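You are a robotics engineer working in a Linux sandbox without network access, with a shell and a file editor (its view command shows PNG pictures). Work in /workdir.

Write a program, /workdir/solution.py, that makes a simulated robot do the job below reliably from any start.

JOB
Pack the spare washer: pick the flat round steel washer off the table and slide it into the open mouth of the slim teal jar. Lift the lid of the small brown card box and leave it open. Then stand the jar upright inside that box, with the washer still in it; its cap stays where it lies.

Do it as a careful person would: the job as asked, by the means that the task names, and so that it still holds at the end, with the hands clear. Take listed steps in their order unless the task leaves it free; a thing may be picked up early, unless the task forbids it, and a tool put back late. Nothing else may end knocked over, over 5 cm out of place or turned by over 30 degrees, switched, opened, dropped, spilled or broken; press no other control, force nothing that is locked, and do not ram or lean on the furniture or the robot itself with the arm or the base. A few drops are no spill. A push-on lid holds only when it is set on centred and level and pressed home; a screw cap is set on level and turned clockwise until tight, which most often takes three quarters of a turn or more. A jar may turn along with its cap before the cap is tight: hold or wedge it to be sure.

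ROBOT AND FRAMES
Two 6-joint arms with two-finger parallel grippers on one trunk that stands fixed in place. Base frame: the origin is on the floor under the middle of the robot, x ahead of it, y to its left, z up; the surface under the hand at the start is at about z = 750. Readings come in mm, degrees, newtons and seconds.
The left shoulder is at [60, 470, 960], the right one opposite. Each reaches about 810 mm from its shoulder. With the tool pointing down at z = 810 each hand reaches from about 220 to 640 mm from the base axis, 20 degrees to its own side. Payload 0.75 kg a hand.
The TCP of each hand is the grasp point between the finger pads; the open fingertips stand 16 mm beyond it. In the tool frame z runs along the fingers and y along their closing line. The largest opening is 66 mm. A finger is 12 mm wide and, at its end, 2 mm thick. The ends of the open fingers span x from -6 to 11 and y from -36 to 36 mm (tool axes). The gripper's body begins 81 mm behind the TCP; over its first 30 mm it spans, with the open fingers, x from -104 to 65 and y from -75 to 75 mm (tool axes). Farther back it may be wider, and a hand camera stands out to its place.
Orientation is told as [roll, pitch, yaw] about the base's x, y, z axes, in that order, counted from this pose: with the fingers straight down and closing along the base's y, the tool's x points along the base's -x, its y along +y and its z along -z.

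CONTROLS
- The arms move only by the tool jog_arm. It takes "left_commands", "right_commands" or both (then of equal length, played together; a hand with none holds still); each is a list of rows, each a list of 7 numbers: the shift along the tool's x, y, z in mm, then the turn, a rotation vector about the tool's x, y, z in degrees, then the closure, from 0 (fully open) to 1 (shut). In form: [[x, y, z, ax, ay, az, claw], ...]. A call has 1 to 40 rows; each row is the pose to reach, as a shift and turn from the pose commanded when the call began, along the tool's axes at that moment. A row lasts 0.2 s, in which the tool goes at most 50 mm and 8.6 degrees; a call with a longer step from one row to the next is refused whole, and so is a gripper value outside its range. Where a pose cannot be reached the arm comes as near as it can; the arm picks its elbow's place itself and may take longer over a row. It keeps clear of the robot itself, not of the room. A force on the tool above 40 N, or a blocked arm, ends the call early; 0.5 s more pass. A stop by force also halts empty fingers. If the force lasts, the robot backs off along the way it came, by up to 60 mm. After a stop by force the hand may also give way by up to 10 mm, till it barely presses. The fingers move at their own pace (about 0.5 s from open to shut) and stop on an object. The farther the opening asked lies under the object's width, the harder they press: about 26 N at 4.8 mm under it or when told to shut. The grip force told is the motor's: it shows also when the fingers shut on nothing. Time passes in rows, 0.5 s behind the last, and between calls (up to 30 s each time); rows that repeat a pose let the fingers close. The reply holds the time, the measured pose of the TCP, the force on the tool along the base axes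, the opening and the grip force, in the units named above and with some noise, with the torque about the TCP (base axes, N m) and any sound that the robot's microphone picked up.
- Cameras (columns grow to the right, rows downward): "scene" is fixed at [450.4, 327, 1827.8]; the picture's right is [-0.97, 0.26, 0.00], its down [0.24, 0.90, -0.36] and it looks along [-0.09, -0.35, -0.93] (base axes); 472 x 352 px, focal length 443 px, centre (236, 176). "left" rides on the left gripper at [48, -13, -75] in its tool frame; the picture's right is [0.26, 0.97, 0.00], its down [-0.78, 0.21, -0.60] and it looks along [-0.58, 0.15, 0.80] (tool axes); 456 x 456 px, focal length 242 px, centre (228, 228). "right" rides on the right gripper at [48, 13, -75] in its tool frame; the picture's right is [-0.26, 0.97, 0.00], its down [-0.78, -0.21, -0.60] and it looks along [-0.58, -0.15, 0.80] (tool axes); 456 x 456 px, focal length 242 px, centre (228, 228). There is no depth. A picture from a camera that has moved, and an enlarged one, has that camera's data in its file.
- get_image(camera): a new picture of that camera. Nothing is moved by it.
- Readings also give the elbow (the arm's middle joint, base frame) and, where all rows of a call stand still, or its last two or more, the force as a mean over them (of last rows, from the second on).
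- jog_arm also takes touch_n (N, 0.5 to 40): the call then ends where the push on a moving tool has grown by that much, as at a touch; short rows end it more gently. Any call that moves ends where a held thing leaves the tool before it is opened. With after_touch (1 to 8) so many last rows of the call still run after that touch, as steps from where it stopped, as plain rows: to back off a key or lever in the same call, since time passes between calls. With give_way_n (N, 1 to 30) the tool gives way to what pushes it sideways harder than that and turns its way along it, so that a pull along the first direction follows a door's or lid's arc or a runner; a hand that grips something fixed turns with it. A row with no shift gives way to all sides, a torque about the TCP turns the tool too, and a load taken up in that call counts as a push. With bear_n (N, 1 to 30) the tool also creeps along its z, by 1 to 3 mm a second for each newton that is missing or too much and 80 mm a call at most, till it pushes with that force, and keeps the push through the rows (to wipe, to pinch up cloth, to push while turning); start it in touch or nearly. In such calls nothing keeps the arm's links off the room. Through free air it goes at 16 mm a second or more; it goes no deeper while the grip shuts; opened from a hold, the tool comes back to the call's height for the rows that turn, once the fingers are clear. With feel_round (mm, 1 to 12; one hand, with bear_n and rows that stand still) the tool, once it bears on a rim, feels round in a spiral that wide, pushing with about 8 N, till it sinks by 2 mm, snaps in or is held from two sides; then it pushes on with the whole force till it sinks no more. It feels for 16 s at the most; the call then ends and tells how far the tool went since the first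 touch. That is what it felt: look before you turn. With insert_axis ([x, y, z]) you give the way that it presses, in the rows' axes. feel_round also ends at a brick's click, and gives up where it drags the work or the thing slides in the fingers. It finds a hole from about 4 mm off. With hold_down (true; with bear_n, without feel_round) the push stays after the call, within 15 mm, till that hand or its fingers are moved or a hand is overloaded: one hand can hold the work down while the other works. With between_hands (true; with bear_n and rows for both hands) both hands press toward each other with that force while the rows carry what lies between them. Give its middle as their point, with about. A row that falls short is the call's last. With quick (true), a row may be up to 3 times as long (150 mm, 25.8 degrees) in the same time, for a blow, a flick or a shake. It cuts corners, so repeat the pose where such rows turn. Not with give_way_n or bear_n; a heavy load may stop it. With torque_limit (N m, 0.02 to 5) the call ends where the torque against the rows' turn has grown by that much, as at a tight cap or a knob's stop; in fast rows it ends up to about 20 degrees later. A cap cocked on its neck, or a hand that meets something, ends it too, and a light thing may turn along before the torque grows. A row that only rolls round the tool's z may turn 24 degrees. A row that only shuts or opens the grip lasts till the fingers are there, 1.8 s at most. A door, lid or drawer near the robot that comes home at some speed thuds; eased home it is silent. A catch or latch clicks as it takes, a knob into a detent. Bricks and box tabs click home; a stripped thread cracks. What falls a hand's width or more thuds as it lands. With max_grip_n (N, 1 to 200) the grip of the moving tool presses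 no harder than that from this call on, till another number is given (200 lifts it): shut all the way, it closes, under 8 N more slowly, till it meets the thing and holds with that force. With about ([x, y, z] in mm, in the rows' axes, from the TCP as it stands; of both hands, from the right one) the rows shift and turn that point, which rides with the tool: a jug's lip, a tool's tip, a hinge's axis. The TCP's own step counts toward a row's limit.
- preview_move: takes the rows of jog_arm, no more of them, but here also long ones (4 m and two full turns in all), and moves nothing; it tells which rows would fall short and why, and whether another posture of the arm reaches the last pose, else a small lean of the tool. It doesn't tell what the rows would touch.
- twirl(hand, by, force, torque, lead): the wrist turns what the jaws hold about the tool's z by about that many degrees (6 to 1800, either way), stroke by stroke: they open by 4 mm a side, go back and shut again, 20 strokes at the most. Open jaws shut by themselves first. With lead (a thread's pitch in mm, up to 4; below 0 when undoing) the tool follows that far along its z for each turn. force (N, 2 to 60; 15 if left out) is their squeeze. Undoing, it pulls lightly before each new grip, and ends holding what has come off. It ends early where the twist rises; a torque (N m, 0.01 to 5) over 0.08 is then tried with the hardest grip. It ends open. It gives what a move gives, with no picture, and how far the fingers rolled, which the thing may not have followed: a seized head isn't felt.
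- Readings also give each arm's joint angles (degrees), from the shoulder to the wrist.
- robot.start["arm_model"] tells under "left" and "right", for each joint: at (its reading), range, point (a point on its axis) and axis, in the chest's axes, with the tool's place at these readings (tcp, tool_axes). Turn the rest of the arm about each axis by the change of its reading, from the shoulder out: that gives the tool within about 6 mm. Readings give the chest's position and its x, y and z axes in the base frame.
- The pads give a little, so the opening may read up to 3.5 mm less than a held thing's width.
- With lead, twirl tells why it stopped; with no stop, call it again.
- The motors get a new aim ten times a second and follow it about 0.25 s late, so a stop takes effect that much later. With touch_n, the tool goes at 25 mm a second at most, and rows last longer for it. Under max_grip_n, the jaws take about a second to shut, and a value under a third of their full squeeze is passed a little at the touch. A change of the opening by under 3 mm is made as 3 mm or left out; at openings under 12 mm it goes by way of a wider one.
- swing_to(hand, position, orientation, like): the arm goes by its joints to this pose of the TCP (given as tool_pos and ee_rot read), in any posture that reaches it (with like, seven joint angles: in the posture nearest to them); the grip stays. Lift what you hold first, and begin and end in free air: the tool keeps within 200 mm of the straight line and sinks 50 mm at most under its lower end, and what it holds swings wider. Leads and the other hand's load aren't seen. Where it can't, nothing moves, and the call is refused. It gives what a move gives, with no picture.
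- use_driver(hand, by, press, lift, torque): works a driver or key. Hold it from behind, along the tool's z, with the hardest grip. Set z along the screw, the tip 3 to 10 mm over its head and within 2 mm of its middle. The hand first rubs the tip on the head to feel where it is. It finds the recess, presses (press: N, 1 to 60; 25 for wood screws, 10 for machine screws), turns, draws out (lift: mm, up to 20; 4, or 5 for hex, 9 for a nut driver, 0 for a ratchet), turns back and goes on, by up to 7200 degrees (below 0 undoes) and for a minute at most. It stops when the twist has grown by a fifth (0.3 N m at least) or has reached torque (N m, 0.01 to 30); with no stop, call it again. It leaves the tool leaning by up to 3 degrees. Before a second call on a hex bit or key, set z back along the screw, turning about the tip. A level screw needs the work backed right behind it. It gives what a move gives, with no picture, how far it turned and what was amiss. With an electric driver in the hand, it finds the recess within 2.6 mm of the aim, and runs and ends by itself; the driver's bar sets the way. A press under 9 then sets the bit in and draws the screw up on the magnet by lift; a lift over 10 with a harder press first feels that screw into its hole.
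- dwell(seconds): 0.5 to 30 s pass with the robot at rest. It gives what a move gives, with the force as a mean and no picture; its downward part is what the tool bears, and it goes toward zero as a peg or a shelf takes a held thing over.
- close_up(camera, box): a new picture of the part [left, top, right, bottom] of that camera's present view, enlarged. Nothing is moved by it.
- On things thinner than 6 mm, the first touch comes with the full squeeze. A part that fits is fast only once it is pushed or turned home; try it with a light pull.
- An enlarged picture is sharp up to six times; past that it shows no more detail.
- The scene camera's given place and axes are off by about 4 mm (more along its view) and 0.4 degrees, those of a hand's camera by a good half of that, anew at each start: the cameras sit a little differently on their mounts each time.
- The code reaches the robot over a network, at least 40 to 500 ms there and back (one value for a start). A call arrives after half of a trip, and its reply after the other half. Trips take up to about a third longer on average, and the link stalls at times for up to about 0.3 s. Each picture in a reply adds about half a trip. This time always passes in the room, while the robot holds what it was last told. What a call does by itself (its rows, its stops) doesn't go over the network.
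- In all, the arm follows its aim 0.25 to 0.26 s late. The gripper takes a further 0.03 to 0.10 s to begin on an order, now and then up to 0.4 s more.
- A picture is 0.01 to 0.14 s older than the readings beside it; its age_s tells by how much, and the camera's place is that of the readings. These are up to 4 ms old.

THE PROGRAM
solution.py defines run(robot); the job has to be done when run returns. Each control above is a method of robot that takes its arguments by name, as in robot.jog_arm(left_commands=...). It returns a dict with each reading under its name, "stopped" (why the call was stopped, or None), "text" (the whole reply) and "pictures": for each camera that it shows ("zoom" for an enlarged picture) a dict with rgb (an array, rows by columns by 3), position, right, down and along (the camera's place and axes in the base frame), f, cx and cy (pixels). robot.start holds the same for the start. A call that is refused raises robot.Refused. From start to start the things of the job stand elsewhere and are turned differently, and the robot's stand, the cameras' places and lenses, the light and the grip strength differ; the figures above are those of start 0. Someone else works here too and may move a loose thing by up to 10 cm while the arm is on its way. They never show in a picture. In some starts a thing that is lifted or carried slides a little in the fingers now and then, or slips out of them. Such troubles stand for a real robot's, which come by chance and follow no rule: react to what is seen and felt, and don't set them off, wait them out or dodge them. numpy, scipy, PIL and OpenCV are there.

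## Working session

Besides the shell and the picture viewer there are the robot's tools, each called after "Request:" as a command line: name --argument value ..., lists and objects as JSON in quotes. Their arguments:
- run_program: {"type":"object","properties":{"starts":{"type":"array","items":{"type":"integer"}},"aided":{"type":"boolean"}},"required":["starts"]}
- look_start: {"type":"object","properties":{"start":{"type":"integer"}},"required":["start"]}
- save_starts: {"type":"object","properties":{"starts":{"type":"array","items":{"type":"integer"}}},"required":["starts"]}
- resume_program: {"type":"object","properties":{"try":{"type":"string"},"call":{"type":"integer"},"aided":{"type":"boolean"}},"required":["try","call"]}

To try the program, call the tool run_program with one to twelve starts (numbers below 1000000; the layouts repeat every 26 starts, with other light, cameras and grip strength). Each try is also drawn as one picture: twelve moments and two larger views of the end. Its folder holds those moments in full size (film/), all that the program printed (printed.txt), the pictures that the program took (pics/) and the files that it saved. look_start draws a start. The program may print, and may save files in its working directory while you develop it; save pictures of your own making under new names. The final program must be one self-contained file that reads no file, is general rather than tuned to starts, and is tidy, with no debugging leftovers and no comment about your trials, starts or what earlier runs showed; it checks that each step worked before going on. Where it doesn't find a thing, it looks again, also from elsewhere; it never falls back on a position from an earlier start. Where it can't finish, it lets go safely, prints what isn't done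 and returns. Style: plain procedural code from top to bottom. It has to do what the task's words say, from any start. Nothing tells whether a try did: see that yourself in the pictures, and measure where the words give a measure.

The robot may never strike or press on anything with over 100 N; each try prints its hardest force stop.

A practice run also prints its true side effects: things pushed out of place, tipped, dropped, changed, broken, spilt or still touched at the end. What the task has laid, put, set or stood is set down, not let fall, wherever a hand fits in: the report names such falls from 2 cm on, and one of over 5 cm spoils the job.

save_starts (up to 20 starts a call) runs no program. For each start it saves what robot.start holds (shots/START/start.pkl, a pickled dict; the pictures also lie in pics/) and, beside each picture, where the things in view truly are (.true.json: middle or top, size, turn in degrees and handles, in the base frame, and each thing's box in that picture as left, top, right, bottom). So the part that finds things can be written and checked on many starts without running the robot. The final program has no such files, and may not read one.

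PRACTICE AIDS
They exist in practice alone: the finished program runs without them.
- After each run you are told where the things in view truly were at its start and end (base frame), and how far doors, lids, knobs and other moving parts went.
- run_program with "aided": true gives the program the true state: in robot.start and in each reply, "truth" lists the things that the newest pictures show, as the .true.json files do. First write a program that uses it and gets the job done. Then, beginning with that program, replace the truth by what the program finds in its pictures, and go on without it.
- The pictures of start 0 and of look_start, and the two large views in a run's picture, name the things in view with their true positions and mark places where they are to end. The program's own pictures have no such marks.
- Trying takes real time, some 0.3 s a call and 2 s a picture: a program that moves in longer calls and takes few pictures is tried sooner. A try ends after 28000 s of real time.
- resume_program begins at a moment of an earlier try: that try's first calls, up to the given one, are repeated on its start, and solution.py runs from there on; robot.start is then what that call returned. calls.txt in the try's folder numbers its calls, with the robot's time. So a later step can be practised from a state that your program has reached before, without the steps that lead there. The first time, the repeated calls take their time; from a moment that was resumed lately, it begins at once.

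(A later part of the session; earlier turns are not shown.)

```bash
cd /workdir && cat src/c_arm.py src/d_look.py
```

```text
# ---------------------------------------------------------------- the arm's geometry

def shoulder_of(hand):
    return np.array([60.0, -470.0 * SIDE[hand], 960.0])


def arm_points(hand, joints):
    """The elbow, the wrist and the tool's pose at these joint angles."""
    waist, shoulder, elbow, forearm, wrist, roll = joints
    upper = rot_z(SIDE[hand] * waist) @ rot_y(shoulder)
    lower = upper @ rot_y(elbow)
    tool = lower @ rot_z(SIDE[hand] * forearm) @ rot_y(wrist) @ rot_z(SIDE[hand] * roll)
    at_elbow = shoulder_of(hand) + upper @ [ELBOW_OFFSET, 0, UPPER_ARM]
    at_wrist = at_elbow + FOREARM * lower[:, 2]
    return at_elbow, at_wrist, (at_wrist + WRIST_TO_TCP * tool[:, 2], tool)


def tool_at(hand, joints):
    return arm_points(hand, joints)[2]


def joints_for(hand, pose):
    """The joint angles for a tool pose, with the wrist bent downward; None if it is too far."""
    to_wrist = pose[0] - WRIST_TO_TCP * pose[1][:, 2] - shoulder_of(hand)
    upper, crank = np.hypot(UPPER_ARM, ELBOW_OFFSET), np.arctan2(ELBOW_OFFSET, UPPER_ARM)
    cosine = (to_wrist @ to_wrist - upper ** 2 - FOREARM ** 2) / (2 * upper * FOREARM)
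    if abs(cosine) > 1:
        return None
    bend = np.arccos(cosine)
    rise = np.arctan2(np.hypot(*to_wrist[:2]), to_wrist[2])
    shoulder = np.degrees(rise - np.arctan2(FOREARM * np.sin(bend), upper + FOREARM * cosine) - crank)
    elbow, waist = np.degrees(bend + crank), heading(to_wrist)
    rest = (rot_z(waist) @ rot_y(shoulder + elbow)).T @ pose[1]
    forearm, roll = heading(rest[:, 2]), heading([-rest[2, 0], rest[2, 1]])
    return np.array([SIDE[hand] * waist, shoulder, elbow, SIDE[hand] * forearm, tilt_of(rest), SIDE[hand] * roll])


def comfortable(joints, room=1.0):
    """Whether a posture keeps clear of the joints' ends, a stretched elbow and a straight wrist."""
    if joints is None:
        return False
    within = (joints > JOINT_LOW + 8 * room).all() and (joints < JOINT_HIGH - 8 * room).all()
    return bool(within and joints[2] > 17 + 15 * room and joints[4] > 4 + 10 * room and abs(joints[3]) < 125 - 20 * room)


def strain(joints):
    """How far a posture is from an easy one."""
    return np.linalg.norm((joints - [0.0, 0.0, 90.0, 0.0, 60.0, 0.0]) * [0.2, 0.0, 0.5, 1.0, 0.5, 0.7])


def motor_lead(hand, joints, directions):
    """How far each motor's aim has to lead the joint for it to come to rest there."""
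    _, wrist, (tcp, _) = arm_points(hand, joints)
    lever = np.linalg.norm((0.75 * wrist + 0.25 * tcp - shoulder_of(hand))[:2])
    rising = np.array([0.17, -0.15, 0.0, 0.12, 0.23, 0.2])
    falling = np.array([-0.17, -0.1 - 0.0053 * lever, -0.62, -0.08, -0.28, -0.2])
    return (rising + falling) / 2 + directions * (rising - falling) / 2


def hand_down(yaw, pitch=0.0):
    """Fingers down and closing level, then swung by pitch toward the heading yaw."""
    return rot_z(yaw) @ rot_y(-pitch) @ TOOL_DOWN


def arm_balls(hand, pose, opening=FULL_OPENING, joints=None):
    """Balls (x, y, z, radius) that cover the hand and the forearm."""
    half = opening / 2
    balls = [[-68, 0, -104, 42], [42, 0, -88, 26], [0, 0, -110, 48], [0, 0, -155, 48], [0, 0, -200, 45]]
    for side in (-1, 1):
        balls += [[3, side * (half + 3), 10, 7], [2, side * (half + 7), -6, 11], [0, side * (half + 12), -26, 18],
                  [0, side * (half + 18), -58, 27], [-15, side * 52, -98, 28], [15, side * 52, -98, 28]]
    balls = np.array(balls, float)
    balls[:, :3] = placed(pose, balls[:, :3])
    if joints is not None:
        elbow, wrist, _ = arm_points(hand, joints)
        balls = np.vstack([balls, [[*(wrist + share * (elbow - wrist)), 42] for share in (0.2, 0.4, 0.6, 0.8, 1.0)]])
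    return balls


def gap_to_jar(balls, jar):
    local = seen_from(jar, balls[:, :3])
    radial = np.hypot(local[:, 0], local[:, 1]) - JAR_R
    axial = abs(local[:, 2] - JAR_H / 2) - JAR_H / 2
    outside = np.hypot(np.maximum(radial, 0), np.maximum(axial, 0))
    return (outside + np.minimum(np.maximum(radial, axial), 0) - balls[:, 3]).min()


def gap_to_box(balls, box):
    hinge = placed(box, [-BOX_X, 0, BOX_H]), box[1] @ rot_y(-box[2])
    gaps = []
    for pose, middle, half in ((box, [0, 0, BOX_H / 2], [BOX_X, BOX_Y, BOX_H / 2]),
                               (hinge, [LID_LENGTH / 2, 0, 0], [LID_LENGTH / 2, BOX_Y, CARD])):
        beyond = np.maximum(abs(seen_from(pose, balls[:, :3]) - middle) - half, 0)
        gaps.append((np.linalg.norm(beyond, axis=1) - balls[:, 3]).min())
    return min(gaps)


def gap_to_balls(balls, others):
    apart = np.linalg.norm(balls[:, None, :3] - others[None, :, :3], axis=-1)
    return (apart - balls[:, None, 3] - others[None, :, 3]).min()


# ---------------------------------------------------------------- moving an arm
# The state is one dict: the robot, its last readings, what is known of the things, and for
# each hand its motors' aim, its camera's mount and the error of its readings.

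def other(hand):
    return "left" if hand == "right" else "right"


def read_pose(state, hand):
    readings = state["readings"]
    rotation = Rotation.from_euler("xyz", readings[hand + "_ee_rot"], degrees=True).as_matrix() @ TOOL_DOWN
    return np.array(readings[hand + "_tool_pos"], float), rotation


def read_joints(state, hand):
    told = np.delete(np.array(state["readings"][hand + "_joint angles"], float), 2)
    finer = joints_for(hand, read_pose(state, hand))
    return finer if finer is not None and abs(finer - told).max() < 0.4 else told


def opening_of(state, hand):
    return state["readings"][hand + "_opening"]


def hand_pose(state, hand):
    """Where the tool really is, as far as the last look tells."""
    position, rotation = read_pose(state, hand)
    return position + state[hand]["shift"], state[hand]["twist"] @ rotation


def joints_to_reach(state, hand, pose):
    return joints_for(hand, (pose[0] - state[hand]["shift"], state[hand]["twist"].T @ pose[1]))


def pose_at_joints(state, hand, joints):
    position, rotation = tool_at(hand, joints)
    return position + state[hand]["shift"], state[hand]["twist"] @ rotation


def run_rows(state, hand, aims, **options):
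    """Sends motor aims as the rows of one call."""
    arm = state[hand]
    origin = tool_at(hand, arm["aim"])
    rows = []
    for aim in aims:
        position, rotation = tool_at(hand, aim)
        row = [*seen_from(origin, position), *turn_vector(origin[1].T @ rotation), arm["claw"]]
        rows.append([float(value) for value in row])
    state["readings"] = state["robot"].jog_arm(**{hand + "_commands": rows}, **options)
    arm["aim"] = aims[-1]
    return state["readings"]["stopped"]


def follow(state, hand, postures, **options):
    """Goes through these postures, one a row, leading each motor by its friction."""
    arm = state[hand]
    start = last = read_joints(state, hand)
    aims, previous = [], arm["aim"]
    for joints in postures:
        arm["directions"] = np.clip(arm["directions"] + (joints - last) / 0.06, -1, 1)
        aim = joints + motor_lead(hand, joints, arm["directions"])
        a, b = tool_at(hand, previous), tool_at(hand, aim)
        count = 1 + int(max(np.linalg.norm(b[0] - a[0]) / 46, np.linalg.norm(turn_vector(a[1].T @ b[1])) / 8.2))
        aims += [previous + (aim - previous) * (k + 1) / count for k in range(count)]
        last, previous = joints, aim
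    stopped = None
    while aims and not stopped:
        stopped = run_rows(state, hand, aims[:40], **options)
        aims = aims[40:]
    joints = read_joints(state, hand)
    likely_aim = joints + motor_lead(hand, joints, 0 if stopped else arm["directions"])
    trust = 1.0 if stopped else 0.5 * ((abs(joints - start) > 0.15) & (abs(arm["directions"]) == 1))
    arm["aim"] = arm["aim"] + trust * (likely_aim - arm["aim"])
    return stopped


def poses_between(start, end, speed):
    swing = turn_vector(end[1] @ start[1].T)
    count = 1 + int(max(np.linalg.norm(end[0] - start[0]), 5 * np.linalg.norm(swing)) / (0.2 * speed))
    return [(start[0] + share * (end[0] - start[0]), turn(share * swing) @ start[1])
            for share in np.arange(1, count + 1) / count]


def glide(state, hand, poses, speed=60.0, **options):
    """Moves the tool in straight lines through these poses, at a speed in mm a second."""
    path = [hand_pose(state, hand)]
    for pose in poses:
        path += poses_between(path[-1], pose, speed)
    postures = [joints_to_reach(state, hand, pose) for pose in path[1:]]
    if not all(comfortable(joints, 0.0) for joints in postures):
        raise Trouble("the %s hand cannot reach there" % hand)
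    return follow(state, hand, postures, **options)


def settle(state, hand, pose, tolerance=2.0, speed=60.0, tries=4):
    """Goes to a pose and corrects what the soft joints leave over; returns what still is."""
    for _ in range(tries):
        stopped = glide(state, hand, [pose], speed)
        miss = np.linalg.norm(hand_pose(state, hand)[0] - pose[0])
        if stopped or miss < tolerance:
            break
    return miss


def set_fingers(state, hand, opening, **options):
    """Opens or shuts the fingers with the arm at rest; returns the opening that results."""
    state[hand]["claw"] = float(np.clip(1 - opening / FULL_OPENING, 0, 1))
    run_rows(state, hand, [state[hand]["aim"]] * 5, **options)
    return opening_of(state, hand)


def clearance(state, hand, joints, table=True):
    """The least gap between an arm in this posture and the table, the things and the other arm."""
    balls = arm_balls(hand, pose_at_joints(state, hand, joints), opening_of(state, hand), joints)
    rest = arm_balls(other(hand), hand_pose(state, other(hand)), joints=read_joints(state, other(hand)))
    ground = np.where(balls[:, 1] + balls[:, 3] > WORK_AREA[1][1], TABLE + CLUTTER_H, TABLE if table else 0.0)
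    gaps = [(balls[:, 2] - balls[:, 3] - ground).min(), gap_to_balls(balls, rest) - 20]
    if state["jar"] is not None:
        gaps.append(gap_to_jar(balls, state["jar"]))
    if state["box"] is not None:
        gaps.append(gap_to_box(balls, state["box"]))
    return min(gaps)


def postures_between(hand, start, end, speed):
    poses = [tool_at(hand, start + share * (end - start)) for share in np.linspace(0, 1, 7)]
    longest = max(max(np.linalg.norm(b[0] - a[0]), 5 * np.linalg.norm(turn_vector(a[1].T @ b[1])))
                  for a, b in zip(poses, poses[1:]))
    count = 1 + int(6 * longest / (0.2 * speed))
    return [start + (end - start) * (k + 1) / count for k in range(count)]


def raised(hand, joints, height):
    """The posture with the shoulder drawn back till the fingers are at this height."""
    joints = joints.copy()
    while tool_at(hand, joints)[0][2] < height and joints[1] > -60:
        joints[1] -= 2.0
    return joints


def travel(state, hand, goal, speed=180.0):
    """Goes to a posture by the joints, over the things if the direct way is not clear."""
    start = read_joints(state, hand)
    wanted = min(45.0, clearance(state, hand, start) - 3, clearance(state, hand, goal) - 3)
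    best, best_gap = None, -np.inf
    for height in (0, 900, 1030, 1100, 1200):
        stops = [start, raised(hand, start, height), raised(hand, goal, height), goal]
        path = [joints for a, b in zip(stops, stops[1:]) if (a != b).any() for joints in postures_between(hand, a, b, speed)]
        gap = min([clearance(state, hand, joints) for joints in path], default=wanted)
        if gap > best_gap:
            best, best_gap = path, gap
        if gap >= wanted:
            break
    if best_gap < min(wanted, 8.0):
        raise Trouble("the %s arm has no clear way" % hand)
    if best and follow(state, hand, best):
        raise Trouble("the %s arm was stopped on its way" % hand)


def park(state, hand):
    """Takes an arm up and to its own side, out of the scene camera's way."""
    goal = np.array([0.0, -20.0, 90.0, 0.0, 95.0, 0.0])
    if abs(read_joints(state, hand) - goal).max() > 15:
        travel(state, hand, goal)


def new_state(robot):
    state = {"robot": robot, "readings": robot.start, "washer": None, "jar": None, "box": None, "grip": None}
    for hand in SIDE:
        pose, camera = read_pose(state, hand), make_view(robot.start["pictures"][hand])
        joints = read_joints(state, hand)
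        state[hand] = {"aim": joints + motor_lead(hand, joints, 0), "directions": np.zeros(6), "claw": 0.0,
                       "shift": np.zeros(3), "twist": np.eye(3), "calibrated": False,
                       "camera": dict(camera, eye=seen_from(pose, camera["eye"]), axes=camera["axes"] @ pose[1])}
    state["scene"] = {"camera": make_view(robot.start["pictures"]["scene"])}
    return state




def holds(state, hand):
    """Whether the fingers are told to shut and stand apart on something."""
    return state[hand]["claw"] == 1.0 and opening_of(state, hand) > 12


# ---------------------------------------------------------------- looking

OUTLINES = {"washer": washer_outline, "jar": jar_outline, "box": box_outline}
FINDERS = {"washer": washer_places, "jar": jar_places, "box": box_places}


def corners_of(thing, pose):
    """Points of the base frame whose hull covers a thing."""
    if thing == "box":
        return placed(pose, np.concatenate(box_parts(pose[2])))
    radius, height = (JAR_R, JAR_H) if thing == "jar" else (WASHER_R, WASHER_H)
    return placed(pose, np.concatenate([circle(radius, z, np.arange(0, 360, 20.0))[0] for z in (0.0, height)]))


def camera_now(state, name):
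    """The whole view of a camera as it stands now, without a new picture."""
    camera = state[name]["camera"]
    if name == "scene":
        return camera
    pose = hand_pose(state, name)
    return dict(camera, eye=placed(pose, camera["eye"]), axes=camera["axes"] @ pose[1].T)


def finger_corners(state, hand):
    corners = np.vstack([FINGER_OUTLINE, FINGER_ROOT]) - [0, (FULL_OPENING - opening_of(state, hand)) / 2, 0]
    return [placed(hand_pose(state, hand), corners * [1, side, 1]) for side in (-1, 1)]


def take_view(state, name, around=None, margin=0.0):
    """A new view from a camera, enlarged round some points if they are given."""
    camera = camera_now(state, name)
    size = np.array(camera["hidden"].shape[::-1], float)
    share = 1.0
    if around is not None:
        pixels = np.clip(project(camera, around), 0, size)
        pad = margin * camera["f"] / np.linalg.norm(np.mean(around, 0) - camera["eye"])
        share = max(((np.ptp(pixels, axis=0) + 2 * pad) / size).max(), 1 / 6)
    if share > 0.9:
        picture = state["robot"].get_image(camera=name)["pictures"][name]
    else:
        middle = np.clip((pixels.min(0) + pixels.max(0)) / 2, share * size / 2, size - share * size / 2)
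        frame = [int(round(value)) for value in (*(middle - share * size / 2), *(middle + share * size / 2))]
        picture = state["robot"].close_up(camera=name, box=frame)["pictures"]["zoom"]
    view = make_view(picture, camera["eye"], camera["axes"])
    if name != "scene":
        for finger in finger_corners(state, name):
            hide(view, finger, int(1 + view["f"] / (100 if state[name]["calibrated"] else 20)))
    return view


def calibrate_camera(state, hand):
    """Finds a hand camera's true mount from the outline of the open fingers."""
    arm = state[hand]
    if arm["calibrated"] or opening_of(state, hand) < FULL_OPENING - 1:
        return
    camera = arm["camera"]
    view = make_view(state["robot"].get_image(camera=hand)["pictures"][hand], camera["eye"], camera["axes"])
    fingers, share = align([view], finger_outline, (np.zeros(3), np.eye(3)), camera["eye"],
                           [3, 3, 3, 0.25, 0.25, 0.25], search=7, reach=3)
    if share > 0.85:
        arm["camera"] = dict(camera, eye=seen_from(fingers, camera["eye"]), axes=camera["axes"] @ fingers[1])
        arm["calibrated"] = True


def carried_over(pose, old, new):
    """A pose after the move that takes the pose old to the pose new."""
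    return placed(new, seen_from(old, pose[0])), new[1] @ old[1].T @ pose[1], *pose[2:]


def correct_hand(state, hand, thing, seen):
    """Takes the difference between where a thing seems to be and where it is as the hand's error.

    What is too much for that is put down to the thing: it has been moved.
    """
    position, rotation = read_pose(state, hand)
    known, arm = state[thing], state[hand]
    true = carried_over(hand_pose(state, hand), seen, known)
    yaw = turn_vector(true[1] @ rotation.T)[2]
    moved = known[0], rot_z(np.clip(yaw, -7, 7) - yaw) @ known[1]
    shift = (carried_over(true, known, moved)[0] - position) * [1, 1, 0]
    moved = moved[0] - shift * max(0.0, 1 - 22 / max(np.linalg.norm(shift), 1)), moved[1], *seen[2:]
    true = carried_over(true, known, moved)
    arm["shift"], arm["twist"], state[thing] = true[0] - position, true[1] @ rotation.T, moved


def fix_on(state, hand, thing, first=False):
    """Corrects the hand's pose from a close view of a thing; returns that view."""
    calibrate_camera(state, hand)
    known, tcp = state[thing], hand_pose(state, hand)[0]
    doubt = (22 + 0.1 * np.linalg.norm(known[0] - tcp)) if first else 10.0
    view = take_view(state, hand, corners_of(thing, known), doubt)
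    tilt = 3.0 if first else 1.5
    spread = [doubt / 2] * 3 + [tilt, tilt, tilt * (thing == "box"), 2.0 * (thing == "box" and known[2] > 0)]
    seen, share = align([view], OUTLINES[thing], known, tcp, spread, search=doubt, reach=3 if thing == "washer" else 8)
    note(view, thing, known, seen, share, "fix " + hand)  # DEV
    if share < 0.6:
        raise Trouble("the %s is not where it was seen" % thing)
    correct_hand(state, hand, thing, seen)
    return view


def settle_on(state, hand, thing, pose, tolerance=2.0, speed=60.0):
    """Goes to a pose beside a thing and corrects it till a look confirms it."""
    start = state[thing]
    for _ in range(3):
        settle(state, hand, carried_over(pose, start, state[thing]), tolerance, speed)
        fix_on(state, hand, thing)
        miss = np.linalg.norm(hand_pose(state, hand)[0] - carried_over(pose, start, state[thing])[0])
        if miss < tolerance + 0.7:
            break
    if miss > tolerance + 4 or np.linalg.norm(state[thing][0] - start[0]) > 3:
        raise Trouble("the %s hand does not get to its place at the %s" % (hand, thing))


def posture_to_look(state, hand, eyes, target, sights=(2.0,), level=False):
    """The easiest clear posture with the hand's camera at one of the eyes, which come as (cost, place).

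    The target is seen ahead of the fingers (sight 2), between their tips (0) or further back.
    """
    camera, options = state[hand]["camera"], []
    for sight in sights:
        line = frame_along(camera["axes"][2] + [0, 0, sight])
        for cost, eye in eyes:
            for spin in range(0, 360, 20):
                rotation = frame_along(target - eye) @ rot_z(spin) @ line.T
                if level and (abs(rotation[2, 1]) > 0.25 or rotation[2, 0] > 0):
                    continue
                joints = joints_to_reach(state, hand, (eye - rotation @ camera["eye"], rotation))
                if comfortable(joints):
                    options.append((cost + strain(joints) / 4, joints))
    ranked = (joints for _, joints in sorted(options, key=lambda option: option[0]))
    return next((joints for joints in ranked if clearance(state, hand, joints) > 25), None)


def go_to_look(state, hands, eyes, target, **options):
    """Takes the first of these hands that can get the view to its place; returns that hand."""
    for hand in hands:
        joints = posture_to_look(state, hand, eyes, target, **options)
        if joints is not None:
            travel(state, hand, joints)
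            return hand
        park(state, hand)
    raise Trouble("no camera can get a view")


def eye_at(target, azimuth, elevation, distance):
    return target + rot_z(azimuth) @ rot_y(-elevation) @ [distance, 0, 0]


# ---------------------------------------------------------------- searching

def search_view(state, name, thing, least=0.6):
    """Looks for a thing anywhere in a camera's view and checks each likely place close up."""
    tilt = 0.4 if name == "scene" else 3.0
    lid = [] if thing != "box" else [state["box"][2] if state["box"] else 0.0]
    best, best_share = None, least
    for place in FINDERS[thing](take_view(state, name)):
        view = take_view(state, name, corners_of(thing, (*on_table(place), *lid)), 45 if lid else 15)
        for yaw in np.arange(0, 360, 20.0) if lid else [0.0]:
            guess = *on_table(place, yaw), *lid
            pose, share = align([view], OUTLINES[thing], guess, guess[0], [20, 20, 3 * tilt, tilt, tilt, 12, 5 * any(lid)],
                                search=25 if lid else 10, reach=3 if thing == "washer" else 8)
            if share > best_share:
                best, best_share = (*on_table(pose[0], heading(pose[1][:, 0])), *lid), share
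                kept = view, thing, guess, pose, share, "search " + name  # DEV
        if best_share > 0.75:
            break
    best and note(*kept)  # DEV
    return best


def free_hands(state):
    return [hand for hand in SIDE if not holds(state, hand)]


def find_from_above(state, thing):
    """Looks for a thing with the scene camera, if need be with the arms out of its way."""
    found = search_view(state, "scene", thing, 0.75)
    if found is None:
        for hand in free_hands(state):
            park(state, hand)
        found = search_view(state, "scene", thing)
    if found is not None:
        state[thing] = found
    return found is not None


def find_with_hands(state, thing):
    """Looks over the table with the hands' cameras."""
    for x, y in ((330, -220), (560, -220), (400, 20), (620, 20), (360, 260), (600, 260)):
        target = np.array([x, y, TABLE])
        eyes = [(90 - elevation, eye_at(target, azimuth, elevation, 400))
                for elevation in (80, 65, 50) for azimuth in range(120, 241, 30)]
        try:
            hand = go_to_look(state, free_hands(state), eyes, target)
        except Trouble:
            continue
        found = search_view(state, hand, thing)
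        park(state, hand)
        if found is not None:
            state[thing] = found
            return
    raise Trouble("the %s is nowhere to be seen" % thing)


def find(state, thing):
    if not find_from_above(state, thing):
        find_with_hands(state, thing)
```

```bash
cd /workdir && cat src/e_washer.py src/f_lid.py
```

```text
# ---------------------------------------------------------------- the washer

def tips_at(point, rotation, tip_x=TIP_X):
    """The tool's pose with the middle between the fingertips at a point."""
    return point - rotation @ [tip_x, 0, TIP_Z], rotation


def plan_reach(state, hands, point, heights, best_pitch, without):
    """The hand and its rotation that reach these heights over a point most easily and keep clear."""
    options = [(100 * hands.index(hand) + abs(swing) + 3 * abs(pitch - best_pitch) + abs(spin) / 3, hand, swing, pitch, spin)
               for hand in hands for swing in range(-60, 61, 20) for pitch in range(0, 81, 5)
               for spin in ((0,) if pitch else range(-120, 121, 30))]
    for room in (1.0, 0.4):
        for _, hand, swing, pitch, spin in sorted(options):
            rotation = hand_down(heading(point - shoulder_of(hand)) + swing + spin, pitch)
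            postures = [joints_to_reach(state, hand, tips_at(point + height * UP, rotation)) for height in heights]
            if all(comfortable(joints, room) and clearance(dict(state, **{without: None}), hand, joints, False) > 25 * room
                   for joints in postures):
                print("reach", hand, swing, pitch, spin, room)  # DEV
                return hand, rotation
    raise Trouble("no hand can reach the %s" % without)


def pick_up_washer(state):
    """Pinches the washer by its rim, with the fingertips on the table; returns the hand."""
    hand, rotation = plan_reach(state, ["right", "left"], state["washer"][0], (110, 50, -4), 0, "washer")
    low_corner = TIP_X + min(3.5, -20 * rotation[2, 0])

    def over(height):
        return tips_at(state["washer"][0] + height * UP, rotation, low_corner)

    travel(state, hand, joints_to_reach(state, hand, over(110)))
    fix_on(state, hand, "washer", first=True)
    settle(state, hand, over(50), 3.0)
    fix_on(state, hand, "washer")
    set_fingers(state, hand, 42)
    for _ in range(3):
        settle_on(state, hand, "washer", over(10), 1.5)
        glide(state, hand, [over(-4)], 20)
        fix_on(state, hand, "washer")
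        miss = placed(hand_pose(state, hand), [low_corner, 0, TIP_Z]) - state["washer"][0]
        print("washer miss", miss @ rot_z(heading(rotation[:, 1]) - 90))  # DEV
        if abs(miss @ np.cross(UP, rotation[:, 1])) < 2.0 and abs(miss @ rotation[:, 1]) < 6 and miss[2] < 2.0:
            break
    set_fingers(state, hand, 0)
    glide(state, hand, [over(30)], 30)
    if not holds(state, hand):
        raise Trouble("the washer was not caught")


def slide_washer_in(state, hand):
    """Lowers the washer into the jar's mouth and lets it go there."""
    _, rotation = plan_reach(state, [hand], state["jar"][0] + JAR_H * UP, (60, 25, -5), 20, "jar")

    def over(height):
        return tips_at(state["jar"][0] + (JAR_H + height) * UP, rotation)

    travel(state, hand, joints_to_reach(state, hand, over(60)), 120)
    fix_on(state, hand, "jar", first=True)
    settle_on(state, hand, "jar", over(25), 2.0)
    glide(state, hand, [over(-5 - 6 * rotation[2, 0])], 30)
    if not holds(state, hand):
        raise Trouble("the washer slipped out of the fingers")
    set_fingers(state, hand, 32)
    glide(state, hand, [over(60)])
    set_fingers(state, hand, FULL_OPENING)


def washer_in_jar(state):
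    """Looks down into the jar."""
    mouth = state["jar"][0] + JAR_H * UP
    hand = go_to_look(state, ["right", "left"], [(0, mouth + 145 * UP)], mouth, sights=(2.0, 0.0, -0.5))
    fix_on(state, hand, "jar", first=True)
    position, rotation = hand_pose(state, hand)
    aside = (state["jar"][0] - camera_now(state, hand)["eye"]) * [1, 1, 0]
    settle(state, hand, (position + aside, rotation))
    fix_on(state, hand, "jar")
    view = take_view(state, hand, placed(state["jar"], circle(JAR_R, 0.0, np.arange(0, 360, 45.0))[0]), 5)
    note(view, "jar", state["jar"], state["jar"], 0, "inside")  # DEV
    return True


def put_washer_in_jar(state):
    find(state, "jar")
    if state["box"] is None:
        find(state, "box")
    if len(free_hands(state)) == 2:
        if not find_from_above(state, "washer"):
            if washer_in_jar(state):
                return
            find_with_hands(state, "washer")
        pick_up_washer(state)
    slide_washer_in(state, next(hand for hand in SIDE if holds(state, hand)))
    if not washer_in_jar(state):
        raise Trouble("the washer is not seen in the jar")


# ---------------------------------------------------------------- the lid

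def view_box(state, hands):
    """Takes a camera to where it sees a long wall of the box from aslant; returns its hand."""
    box = state["box"]
    middle = box[0] + BOX_H / 2 * UP
    eyes = [(abs(aside) / 3 + distance / 20, eye_at(middle, heading(box[1][:, 0]) + wall + aside, 45, distance))
            for wall in (0, 180) for aside in range(-60, 61, 15) for distance in (240, 320)]
    clear = [(cost, eye) for cost, eye in eyes
             if gap_to_jar(np.column_stack([np.linspace(eye, middle, 12), np.linspace(10, 60, 12)]), state["jar"]) > 0]
    return go_to_look(state, hands, clear, middle)


def turned_round(box):
    """The shut box the other way round under the same lid."""
    return placed(box, [LID_LENGTH - 2 * BOX_X, 0, 0]), rot_z(180) @ box[1], box[2]


def find_front(state):
    """Settles which long wall of the shut box is its front: that one bears a white label."""
    hand = view_box(state, ["left", "right"])
    ways, tcp = [state["box"], turned_round(state["box"])], hand_pose(state, hand)[0]
    view = take_view(state, hand, corners_of("box", ways[0]), 45)
    fits = [align([view], box_outline, way, tcp, [20, 20, 20, 3, 3, 4], search=45, reach=8) for way in ways]
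    [note(view, "box", way, *fit, "front") for way, fit in zip(ways, fits)]  # DEV
    seen, share = max(fits, key=lambda fit: fit[1])
    if share < 0.6:
        raise Trouble("the box is not where it was seen")
    facing = np.sign(seen_from(seen, view["eye"])[0])
    wall = [[[facing * BOX_X, y, z] for y in range(-20, 21, 4)] for z in range(10, 27, 4)]
    lid = [[[x, y, BOX_H] for y in range(-40, 41, 10)] for x in range(-20, 21, 10)]
    wall, lid = (np.median(sample(view["maps"], project(view, placed(seen, part))) @ WARM) for part in (wall, lid))
    print("label", wall, lid)  # DEV
    for way, (seen, _) in zip(ways, fits):
        if (seen_from(seen, view["eye"])[0] > 0) == (wall < lid - 0.2):
            state["box"] = way
            correct_hand(state, hand, "box", seen)


def hook_rotation(azimuth, lean, side):
    """The hand leaning back toward an azimuth, with the finger on this side as the lower one."""
    y, _, z = (rot_z(azimuth) @ rot_y(lean) * [side, 1, -1]).T
    return np.stack([np.cross(y, z), y, z], 1)


def hook_path(box, hand, azimuth, lean, more_lean, side):
    """Poses in which one open finger hooks under the lid's overhang and swings the lid up.

    The azimuth counts from the box's front; from far aside the finger takes the lid's corner.
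    The point of the finger that meets the lid follows the lid's arc, so the box is not dragged.
    The poses are: two to look from, the entry, those along the arc, and one clear of the lid.
    """
    tip = np.array([TIP_X, side * FULL_OPENING / 2, TIP_Z])
    face = np.array([[x + widening * back, side * 0.085 * back, -back]
                     for x, widening in ((-5.1, -0.34), (5.2, 0.2)) for back in np.arange(40.0)])
    across = np.sign(azimuth) * (BOX_Y - 12) if abs(azimuth) > 40 else 0.0
    face = face @ hook_rotation(azimuth, lean, side).T + [0, across, 0]
    face = face[abs(face[:, 1]) < BOX_Y + 1]
    hooked = np.array([BOX_X + 1.5 - face[:, 0].min(), across, 0])
    face[:, 0] += hooked[0]
    under = face[face[:, 0] < LID_LENGTH - BOX_X]
    contact = under[np.argmax(under[:, 2])]
    to_tip = hooked - contact
    angles = np.linspace(max(box[2] - 10, -4.0), LID_OPEN - (12 if across else 8), 14)
    tip_meets_lid = heading([-to_tip[0], -to_tip[2]])
    arc = [(lid_point(contact[0] + BOX_X, contact[1], 0, angle) + rot_y(-max(0, angle - tip_meets_lid)) @ to_tip,
            hook_rotation(azimuth, lean + more_lean * (angle / LID_OPEN) ** 2, side)) for angle in angles]
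    inward = unit(seen_from(box, shoulder_of(hand)) * [1, 1, 0])
    before = [(arc[0][0] + [12, 0, 0] + offset, arc[0][1]) for offset in (100 * UP + 35 * inward, 35 * UP, 0)]
    after = arc[-1][0] + [20, 0, 0] - 35 * arc[-1][1][:, 2], arc[-1][1]
    return [(placed(box, point - rotation @ tip), box[1] @ rotation) for point, rotation in before + arc + [after]]


def plan_hook(state):
    """The hand and the way to hook the lid that come most from its front and keep clear."""
    options = [(abs(azimuth) + 1.5 * abs(lean - 42) + more / 2 + 40 * (hand == "right"), hand, azimuth, lean, more, side)
               for hand in SIDE for azimuth in (0, -20, 20, -40, 40, -60, 60, -75, 75, -90, 90)
               for lean in range(30 if abs(azimuth) > 40 else 24, 61, 6) for more in (0, 24) for side in (-1, 1)
               if np.linalg.norm(state["box"][0] - shoulder_of(hand)) < 880]
    for room in (1.0, 0.4):
        found = []
        for cost, hand, *way in sorted(options):
            if found and cost > min(found)[0]:
                break
            path = hook_path(state["box"], hand, *way)
            if not all(comfortable(joints_to_reach(state, hand, path[k]), room) for k in (2, -2)):
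                continue
            postures = [joints_to_reach(state, hand, pose) for pose in path]
            if (all(comfortable(joints, room) for joints in postures) and abs(np.diff(postures, axis=0)).max() < 60
                    and min(clearance(dict(state, box=None), hand, joints) for joints in postures) > 15 * room):
                found.append((cost + abs(postures[2][5]) / 20, hand, way))
        if found:
            print("hook", min(found), room)  # DEV
            return min(found)[1:]
    raise Trouble("no hand can reach under the lid")


def swing_lid_up(state):
    hand, way = plan_hook(state)
    travel(state, hand, joints_to_reach(state, hand, hook_path(state["box"], hand, *way)[0]))
    fix_on(state, hand, "box", first=True)
    settle(state, hand, hook_path(state["box"], hand, *way)[1], 3.0)
    fix_on(state, hand, "box")
    settle_on(state, hand, "box", hook_path(state["box"], hand, *way)[2], 1.5, 40)
    path = hook_path(state["box"], hand, *way)
    settle(state, hand, path[3], 1.5, 20, tries=2)
    glide(state, hand, path[4:], 35)
    return hand


def measure_lid(state, hand):
    """Fits the box with its lid at any angle to a new view from a hand."""
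    box, tcp = state["box"], hand_pose(state, hand)[0]
    view = take_view(state, hand, corners_of("box", (*box[:2], LID_OPEN)), 50)
    fits = [align([view], box_outline, (*box[:2], angle), tcp, [15, 15, 10, 2, 2, 6, 10], search=35, reach=10)
            for angle in range(0, int(LID_OPEN), 15)]
    seen, share = max(fits, key=lambda fit: fit[1])
    note(view, "box", box, seen, share, "lid")  # DEV
    if share < 0.6:
        raise Trouble("the box is not where it was seen")
    correct_hand(state, hand, "box", (*seen[:2], seen[2] if seen[2] > 4 else 0.0))


def open_lid(state):
    find(state, "jar")
    find(state, "box")
    if state["box"][2] == 0:
        find_front(state)
    hand = swing_lid_up(state)
    measure_lid(state, view_box(state, [hand, other(hand)]))
    if state["box"][2] < 105:
        raise Trouble("the lid stands at only %.0f degrees" % state["box"][2])
```

```bash
cd /workdir && cat src/g_jar.py src/h_run.py src/z_dev.py; cat dev/core.py dev/truth.py dev/t_hook.py dev/moves.py
```

```text
# ---------------------------------------------------------------- the jar
# While the jar is held, state["grip"] is its pose in the tool frame.

CARRY_HEIGHT, OVER_RIM, OVER_LID = 30.0, BOX_H + 14, BOX_H + LID_LENGTH + 15


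def jar_in_hand(state, hand):
    pose = hand_pose(state, hand)
    return placed(pose, state["grip"][0]), pose[1] @ state["grip"][1]


def grip_for(pitch):
    """The jar's pose in the tool frame when the fingers lie on both sides of its neck."""
    rotation = hand_down(0, pitch).T
    return np.array([2.5, 0, 8]) - (JAR_H - 5) * rotation[:, 2], rotation


def holding_pose(hand, grip, foot):
    """The tool's pose that holds the jar upright over a point, pointing away from the shoulder."""
    axis = grip[1][:, 2]
    ahead = unit(np.cross([0, 1, 0], axis))
    rotation = rot_z(heading(foot - shoulder_of(hand))) @ np.array([ahead, np.cross(axis, ahead), axis])
    return foot - rotation @ grip[0], rotation


def plan_grip(state):
    """The hand and the grip with which the jar can be both taken and stood in the box."""
    feet = [state["jar"][0], state["jar"][0] + OVER_RIM * UP, state["box"][0], state["box"][0] + (OVER_RIM + 15) * UP]
    for room in (1.5, 1.0, 0.4):
        for hand in SIDE:
            for pitch in sorted(range(10, 76, 5), key=lambda pitch: abs(pitch - 34)):
                if all(comfortable(joints_to_reach(state, hand, holding_pose(hand, grip_for(pitch), foot)), room)
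                       for foot in feet):
                    print("grip", hand, pitch, room)  # DEV
                    return hand, grip_for(pitch)
    raise Trouble("no hand reaches both the jar and the box")


def pick_up_jar(state):
    hand, grip = plan_grip(state)

    def back(distance, higher=0.0):
        position, rotation = holding_pose(hand, grip, state["jar"][0])
        return position - distance * rotation[:, 2] + higher * UP, rotation

    park(state, other(hand))
    travel(state, hand, joints_to_reach(state, hand, back(100, 10)))
    fix_on(state, hand, "jar", first=True)
    settle_on(state, hand, "jar", back(45, 5), 2.0)
    settle_on(state, hand, "jar", back(0), 1.5, 30)
    opening = set_fingers(state, hand, 0)
    print("jar opening", opening)  # DEV
    if abs(opening - 2 * NECK_R) > 6:
        raise Trouble("the fingers did not close on the jar's neck")
    pose = hand_pose(state, hand)
    state["grip"] = seen_from(pose, state["jar"][0]) * [1, 0, 1], pose[1].T
    state["jar_home"], state["jar"] = state["jar"], None


def gaps_to_box(box, feet):
    """The level gaps between a jar on these feet and the box's body, and its open lid."""
    local = seen_from(box, feet)[:, :2]
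    return [np.linalg.norm(np.maximum(abs(local - [middle, 0]) - [half, BOX_Y], 0), axis=1) - JAR_R
            for middle, half in ((0, BOX_X), (-BOX_X - 32, 24))]


def carry(state, hand, feet, speed=60.0):
    """Carries the upright jar over these points."""
    glide(state, hand, [holding_pose(hand, state["grip"], foot) for foot in feet], speed)
    if not holds(state, hand):
        raise Trouble("the jar slipped out of the fingers")


def carry_beside_box(state, hand):
    """Carries the jar low to a place beside the box from which the lid is not in its way."""
    box, start = state["box"], jar_in_hand(state, hand)[0]
    options = []
    for azimuth in range(-90, 91, 15):
        beside = eye_at(box[0], heading(box[1][:, 0]) + azimuth, 0, 125) + 15 * box[1][:, 0]
        for detour in [start] + [eye_at(box[0], angle, 0, 175) for angle in range(0, 360, 30)]:
            feet = np.vstack([np.linspace(start, detour, 8), np.linspace(detour, beside, 12)[1:]])
            feet[:, 2] = TABLE + CARRY_HEIGHT
            gaps = np.minimum(*gaps_to_box(box, feet))
            if gaps.min() > min(25, gaps[0] - 1):
                options.append((np.linalg.norm(np.diff(feet, axis=0), axis=1).sum() + abs(azimuth) / 4, feet))
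    for _, feet in sorted(options, key=lambda option: option[0]):
        if all(comfortable(joints_to_reach(state, hand, holding_pose(hand, state["grip"], foot)), 0.4)
               for foot in [*feet, feet[-1] + (OVER_RIM - CARRY_HEIGHT) * UP]):
            return carry(state, hand, feet)
    raise Trouble("there is no way to carry the jar to the box")


def watch_box(state, hand):
    """Takes a free hand's camera to where it looks along the box's long walls."""
    box, jar = state["box"], state["jar"]
    middle = box[0] + 60 * UP
    eyes = []
    for azimuth in range(-140, 141, 10):
        for elevation in (25, 40):
            for distance in (260, 330, 400, 470):
                eye = eye_at(middle, heading(box[1][:, 0]) + azimuth, elevation, distance)
                in_the_way = gap_to_jar(np.column_stack([np.linspace(eye, middle, 20), np.full(20, 10)]), jar) < 0
                eyes.append((0.5 * abs(abs(azimuth) - 85) + distance / 10 - elevation / 5 + 10 * in_the_way, eye))
    go_to_look(state, [hand], eyes, middle, level=True)


def see_jar_at_box(state, hand, jar, first=False):
    """The jar's pose as it stands to the box in one view from a hand."""
    box, tcp = state["box"], hand_pose(state, hand)[0]
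    doubt = 22 + 0.1 * np.linalg.norm(box[0] - tcp) if first else 10.0
    view = take_view(state, hand, np.vstack([corners_of("box", box), corners_of("jar", jar)]), doubt)
    tilt = 3.0 if first else 1.0
    box_view = dict(view, hidden=view["hidden"] | (cv2.dilate(view["maps"][..., 2], np.ones((7, 7))) > 0.25))
    seen_box, box_share = align([box_view], box_outline, box, tcp, [doubt / 2] * 3 + [tilt, tilt, 2 * tilt, 2], doubt, 8)
    note(box_view, "box", box, seen_box, box_share, "watch")  # DEV
    if box_share < 0.6:
        raise Trouble("the box is not where it was seen")
    for wall in walls_facing(seen_box, view["eye"]):
        hide(view, wall)
    guess = carried_over(jar, box, seen_box)
    seen_jar, jar_share = align([view], jar_outline, guess, placed(guess, [0, 0, JAR_H]),
                                [doubt / 2] * 3 + [tilt, tilt, 0], doubt, 8)
    note(view, "jar", guess, seen_jar, jar_share, "watch")  # DEV
    if jar_share < 0.5:
        raise Trouble("the jar is not where it should be")
    correct_hand(state, hand, "box", seen_box)
    return carried_over(seen_jar, seen_box, state["box"])


def walls_facing(box, eye):
    """The corners of those walls and of the lid that show an eye their outer side."""
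    x, y, z = seen_from(box, eye)
    walls = [block(*np.sign([x, x]) * BOX_X, -BOX_Y, BOX_Y, 0, BOX_H)] * int(abs(x) > BOX_X)
    walls += [block(-BOX_X, BOX_X, *np.sign([y, y]) * BOX_Y, 0, BOX_H)] * int(abs(y) > BOX_Y)
    if heading([x + BOX_X, z - BOX_H]) % 360 > box[2]:
        walls.append(box_parts(box[2])[1])
    return [placed(box, wall) for wall in walls]


def check_grip(state, hand, first=False):
    """Corrects the grip from a look with the other hand; returns the jar's foot in the box's frame."""
    jar, pose = see_jar_at_box(state, other(hand), jar_in_hand(state, hand), first), hand_pose(state, hand)
    state["grip"] = seen_from(pose, jar[0]), pose[1].T @ jar[1]
    print("   foot", seen_from(state["box"], jar[0]), "tilt", seen_from((0, state["box"][1]), jar[1][:, 2])[:2] * 57.3, true_foot())  # DEV
    return seen_from(state["box"], jar[0]), tilt_of(jar[1])


def lower_into_box(state, hand):
    def to(x, z, speed):
        carry(state, hand, [placed(state["box"], [x, 0, z])], speed)

    check_grip(state, hand, first=True)
    foot = jar_in_hand(state, hand)[0]
    carry(state, hand, [foot + (TABLE + OVER_RIM + 4 - foot[2]) * UP], 40)
    to(8, OVER_RIM + 4, 50)
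    check_grip(state, hand)
    for _ in range(4):
        for _ in range(6):
            to(0, BOX_H + 7, 20)
            foot, tilt = check_grip(state, hand)
            if abs(foot[0]) < 1.3 and abs(foot[1]) < 6 and tilt < 1.5:
                break
        to(0, BOX_H - 8, 20)
        foot, tilt = check_grip(state, hand)
        if foot[2] < BOX_H - 4 and abs(foot[0]) < 5:
            break
        to(0, OVER_RIM, 30)
    else:
        raise Trouble("the jar does not go into the box")
    to(0, 12, 25)
    check_grip(state, hand)
    to(0, -2, 15)
    foot, tilt = check_grip(state, hand)
    if foot[2] > 6:
        raise Trouble("the jar does not get to the floor of the box")


def let_go_of_jar(state, hand):
    state["jar"], state["grip"] = jar_in_hand(state, hand), None
    set_fingers(state, hand, FULL_OPENING)
    position, rotation = hand_pose(state, hand)
    glide(state, hand, [(position - 25 * rotation[:, 2] + 15 * UP, rotation), (position - 80 * rotation[:, 2] + 30 * UP, rotation)], 40)


def stand_jar_in_box(state):
    find(state, "box")
    if len(free_hands(state)) == 2:
        find(state, "jar")
        pick_up_jar(state)
    hand = next(hand for hand in SIDE if holds(state, hand))
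    carry_beside_box(state, hand)
    state["jar"] = jar_in_hand(state, hand)
    watch_box(state, other(hand))
    lower_into_box(state, hand)
    let_go_of_jar(state, hand)
    state["jar"] = see_jar_at_box(state, other(hand), state["jar"])
    foot = seen_from(state["box"], state["jar"][0])
    print("end", foot, tilt_of(state["jar"][1]), true_foot())  # DEV
    if abs(foot[0]) > 8 or abs(foot[1]) > BOX_Y - JAR_R + 5 or foot[2] > 10 or tilt_of(state["jar"][1]) > 5:
        raise Trouble("the jar does not stand in the box")


# ---------------------------------------------------------------- the job

def back_off(state):
    """Takes the empty hands up and out of the way, so that a step can begin again."""
    for hand in free_hands(state):
        joints = read_joints(state, hand)
        higher = raised(hand, joints, min(tool_at(hand, joints)[0][2] + 70, TABLE + JAR_H + 90))
        if higher[1] < joints[1]:
            follow(state, hand, postures_between(hand, joints, higher, 70))
        if state[hand]["claw"]:
            set_fingers(state, hand, FULL_OPENING)
    for hand in free_hands(state):
        park(state, hand)


def run(robot):
    state = new_state(robot)
    for hand in SIDE:
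        calibrate_camera(state, hand)
    for step in (put_washer_in_jar, open_lid, stand_jar_in_box):
        for _ in range(5):
            try:
                back_off(state)
                step(state)
                break
            except (Trouble, robot.Refused) as trouble:
                print("Trouble:", trouble)
        else:
            return
    back_off(state)


import pickle, traceback
np.set_printoptions(precision=1, suppress=True, linewidth=200)
DEBUG, LOG = [], []
class Recorder:
    def __init__(self, robot): self._r = robot; self.start = robot.start; self.Refused = robot.Refused; self.n = 0; LOG.append(('start', {}, robot.start))
    def __getattr__(self, name):
        f = getattr(self._r, name)
        def call(**kw):
            r = f(**kw); self.n += 1
            LOG.append((name, kw, {k: v for k, v in r.items() if k != 'pictures'}))
            if r.get('stopped'): print('  call', self.n, 'stopped:', r['stopped'])
            for l in r['text'].split('\n'):
                if l.startswith('heard'): print('  call', self.n, l)
            return r
        return call
_make_view = make_view
def make_view(picture, *a):
    v = _make_view(picture, *a); v['rgb'] = picture['rgb']; return v
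def truth(name):
    for _, _, r in LOG[::-1]:
        for t in r.get('truth') or []:
            if t['name'] == name: return t
def true_foot():
    j, l = truth('teal ribbed jar'), truth('bolt box lid')
    if not (j and l): return ''
    ax = unit(np.array(l['axis'])); v = np.array([-ax[1], ax[0], 0])
    g = truth('spares box'); box = on_table(g['top'], heading(v))
    t = truth('teal jar')
    return 'true centre %s foot %s z %s tilt %s lid %s' % (seen_from(box, j['centre']), t and seen_from(box, t['top']), j['foot_top_z'], j['tilt'], l['now'])
def note(view, thing, before, after, share, tag):
    print('%2d c%d' % (len(DEBUG), len(LOG) - 1), tag, thing, round(share, 2), after[0] - before[0], turn_vector(after[1] @ before[1].T), *np.round(after[2:], 1))
    DEBUG.append(({k: v.copy() if k == 'hidden' else v for k, v in view.items() if k != 'maps'}, thing, before, after, tag, len(LOG) - 1))
def dev_dump():
    for n, (view, thing, before, after, tag, _) in enumerate(DEBUG):
        im = view['rgb'].copy()
        for pose, col in ((before, (0, 0, 255)), (after, (255, 0, 0))):
            _, px, _, _ = outline_in_view(view, OUTLINES[thing], pose)
            for p, o in zip(px, in_sight(view, px)):
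                if o: cv2.circle(im, (int(p[0]), int(p[1])), 1, col, -1)
        cv2.putText(im, '%d %s' % (n, tag), (4, im.shape[0] - 8), 0, .7, (255, 255, 0), 2)
        cv2.imwrite('fit_%02d.jpg' % n, im[..., ::-1])
    pickle.dump({'log': LOG, 'fits': DEBUG}, open('log.pkl', 'wb'))
_run = run
def run(robot):
    try: _run(Recorder(robot))
    finally: dev_dump()
import glob, sys
exec(compile(''.join(open(f).read() for f in sorted(glob.glob('/workdir/src/[a-y]_*.py'))), 'core_all', 'exec'))
import pickle
DEBUG = []
np.set_printoptions(precision=1, suppress=True, linewidth=200)
from mont import mont
def draw(view, rgb, items):
    im = rgb.copy()
    for outline, pose, col in items:
        pts, px, n, _ = outline_in_view(view, outline, pose)
        ok = in_sight(view, px)
        for p, k, o in zip(px, n, ok):
            if abs(p).max() < 3000: cv2.circle(im, (int(p[0]), int(p[1])), 1 if o else 0, col, -1)
    return im
def box_truth(T):
    l=T['bolt box lid']; ax=np.array(l['axis']); v=np.array([-ax[1],ax[0],0]); v/=np.linalg.norm(v)
    c0=np.array(l['pivot'])+36*v
    if 'bolt box' in T: c0=(c0+np.array(T['bolt box']['centre']))/2
    return (*on_table(c0, heading(v)), 0.0)
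def note(*a): pass
import pickle, json, numpy as np
def load(s):
    d=pickle.load(open(f'/workdir/shots/{s}/start.pkl','rb'))
    T={}
    for c in ['scene','left','right']:
        for t in json.load(open(f'/workdir/shots/{s}/pics/000_{c}.true.json'))['things']:
            T.setdefault(t['name'],t)
    return d,T
if __name__=='__main__':
  for s in range(26):
    d,T=load(s)
    l=T['bolt box lid'];h=np.array(l['handles'][0]);p=np.array(l['pivot']);v=(h-p)[:2];v/=np.linalg.norm(v)
    c=p[:2]+v*36
    w=T['washer']['centre'][:2];j=T['teal ribbed jar']['centre'][:2]
    SL=np.array([60,470]);SR=np.array([60,-470])
    a=np.degrees(np.arctan2(v[1],v[0])); b=np.degrees(np.arctan2(*(c-SL)[::-1]))
    print(f"{s:2d} w{w} dR={np.linalg.norm(w-SR):.0f} j{j} dL={np.linalg.norm(j-SL):.0f} dR={np.linalg.norm(j-SR):.0f} box{c.round()} dL={np.linalg.norm(c-SL):.0f} dR={np.linalg.norm(c-SR):.0f} front={a:.0f} rel_to_radial={(a-b+180)%360-180:.0f} jar-box={np.linalg.norm(c-j):.0f} w-j={np.linalg.norm(np.array(w)-j):.0f}", [k for k in T if k not in ('washer','teal jar','bolt box lid','teal ribbed jar','spares box','bolt box')])
from core import *
from truth import load
import time
def mk(s):
    d,T=load(s)
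    class R: start=d
    st=new_state(R); st['box']=box_truth(T); st['jar']=on_table(T['teal ribbed jar']['centre']); st['washer']=on_table(T['washer']['centre'])
    rd=dict(d); st['readings']=rd
    for h in SIDE:
        q=np.array([0.0, -20.0, 90.0, 0.0, 95.0, 0.0]); p,R_=tool_at(h,q)
        rd[h+'_tool_pos']=p; rd[h+'_ee_rot']=Rotation.from_matrix(R_@TOOL_DOWN).as_euler('xyz',degrees=True); rd[h+'_joint angles']=np.insert(q,2,0)
    return st
if __name__=='__main__':
  for s in range(26):
    st=mk(s); t=time.time()
    print(s,end=' ')
    try: plan_hook(st)
    except Trouble as e: print(e)
    if time.time()-t>1: print('   slow',time.time()-t)
from core import *
d=pickle.load(open(f'/workdir/runs/{sys.argv[1]}/log.pkl','rb'))
a,b=int(sys.argv[2]),int(sys.argv[3])
for i,(m,kw,r) in enumerate(d['log']):
    if a<=i<=b and m=='jog_arm':
        h='left' if 'left_commands' in kw else 'right'; rows=kw[h+'_commands']
        print(i,h,len(rows),np.array(rows[-1]),'t',r['time_s'],r[h+'_tool_pos'],r[h+'_joint angles'],r[h+'_opening'],r[h+'_contact_force'])
```

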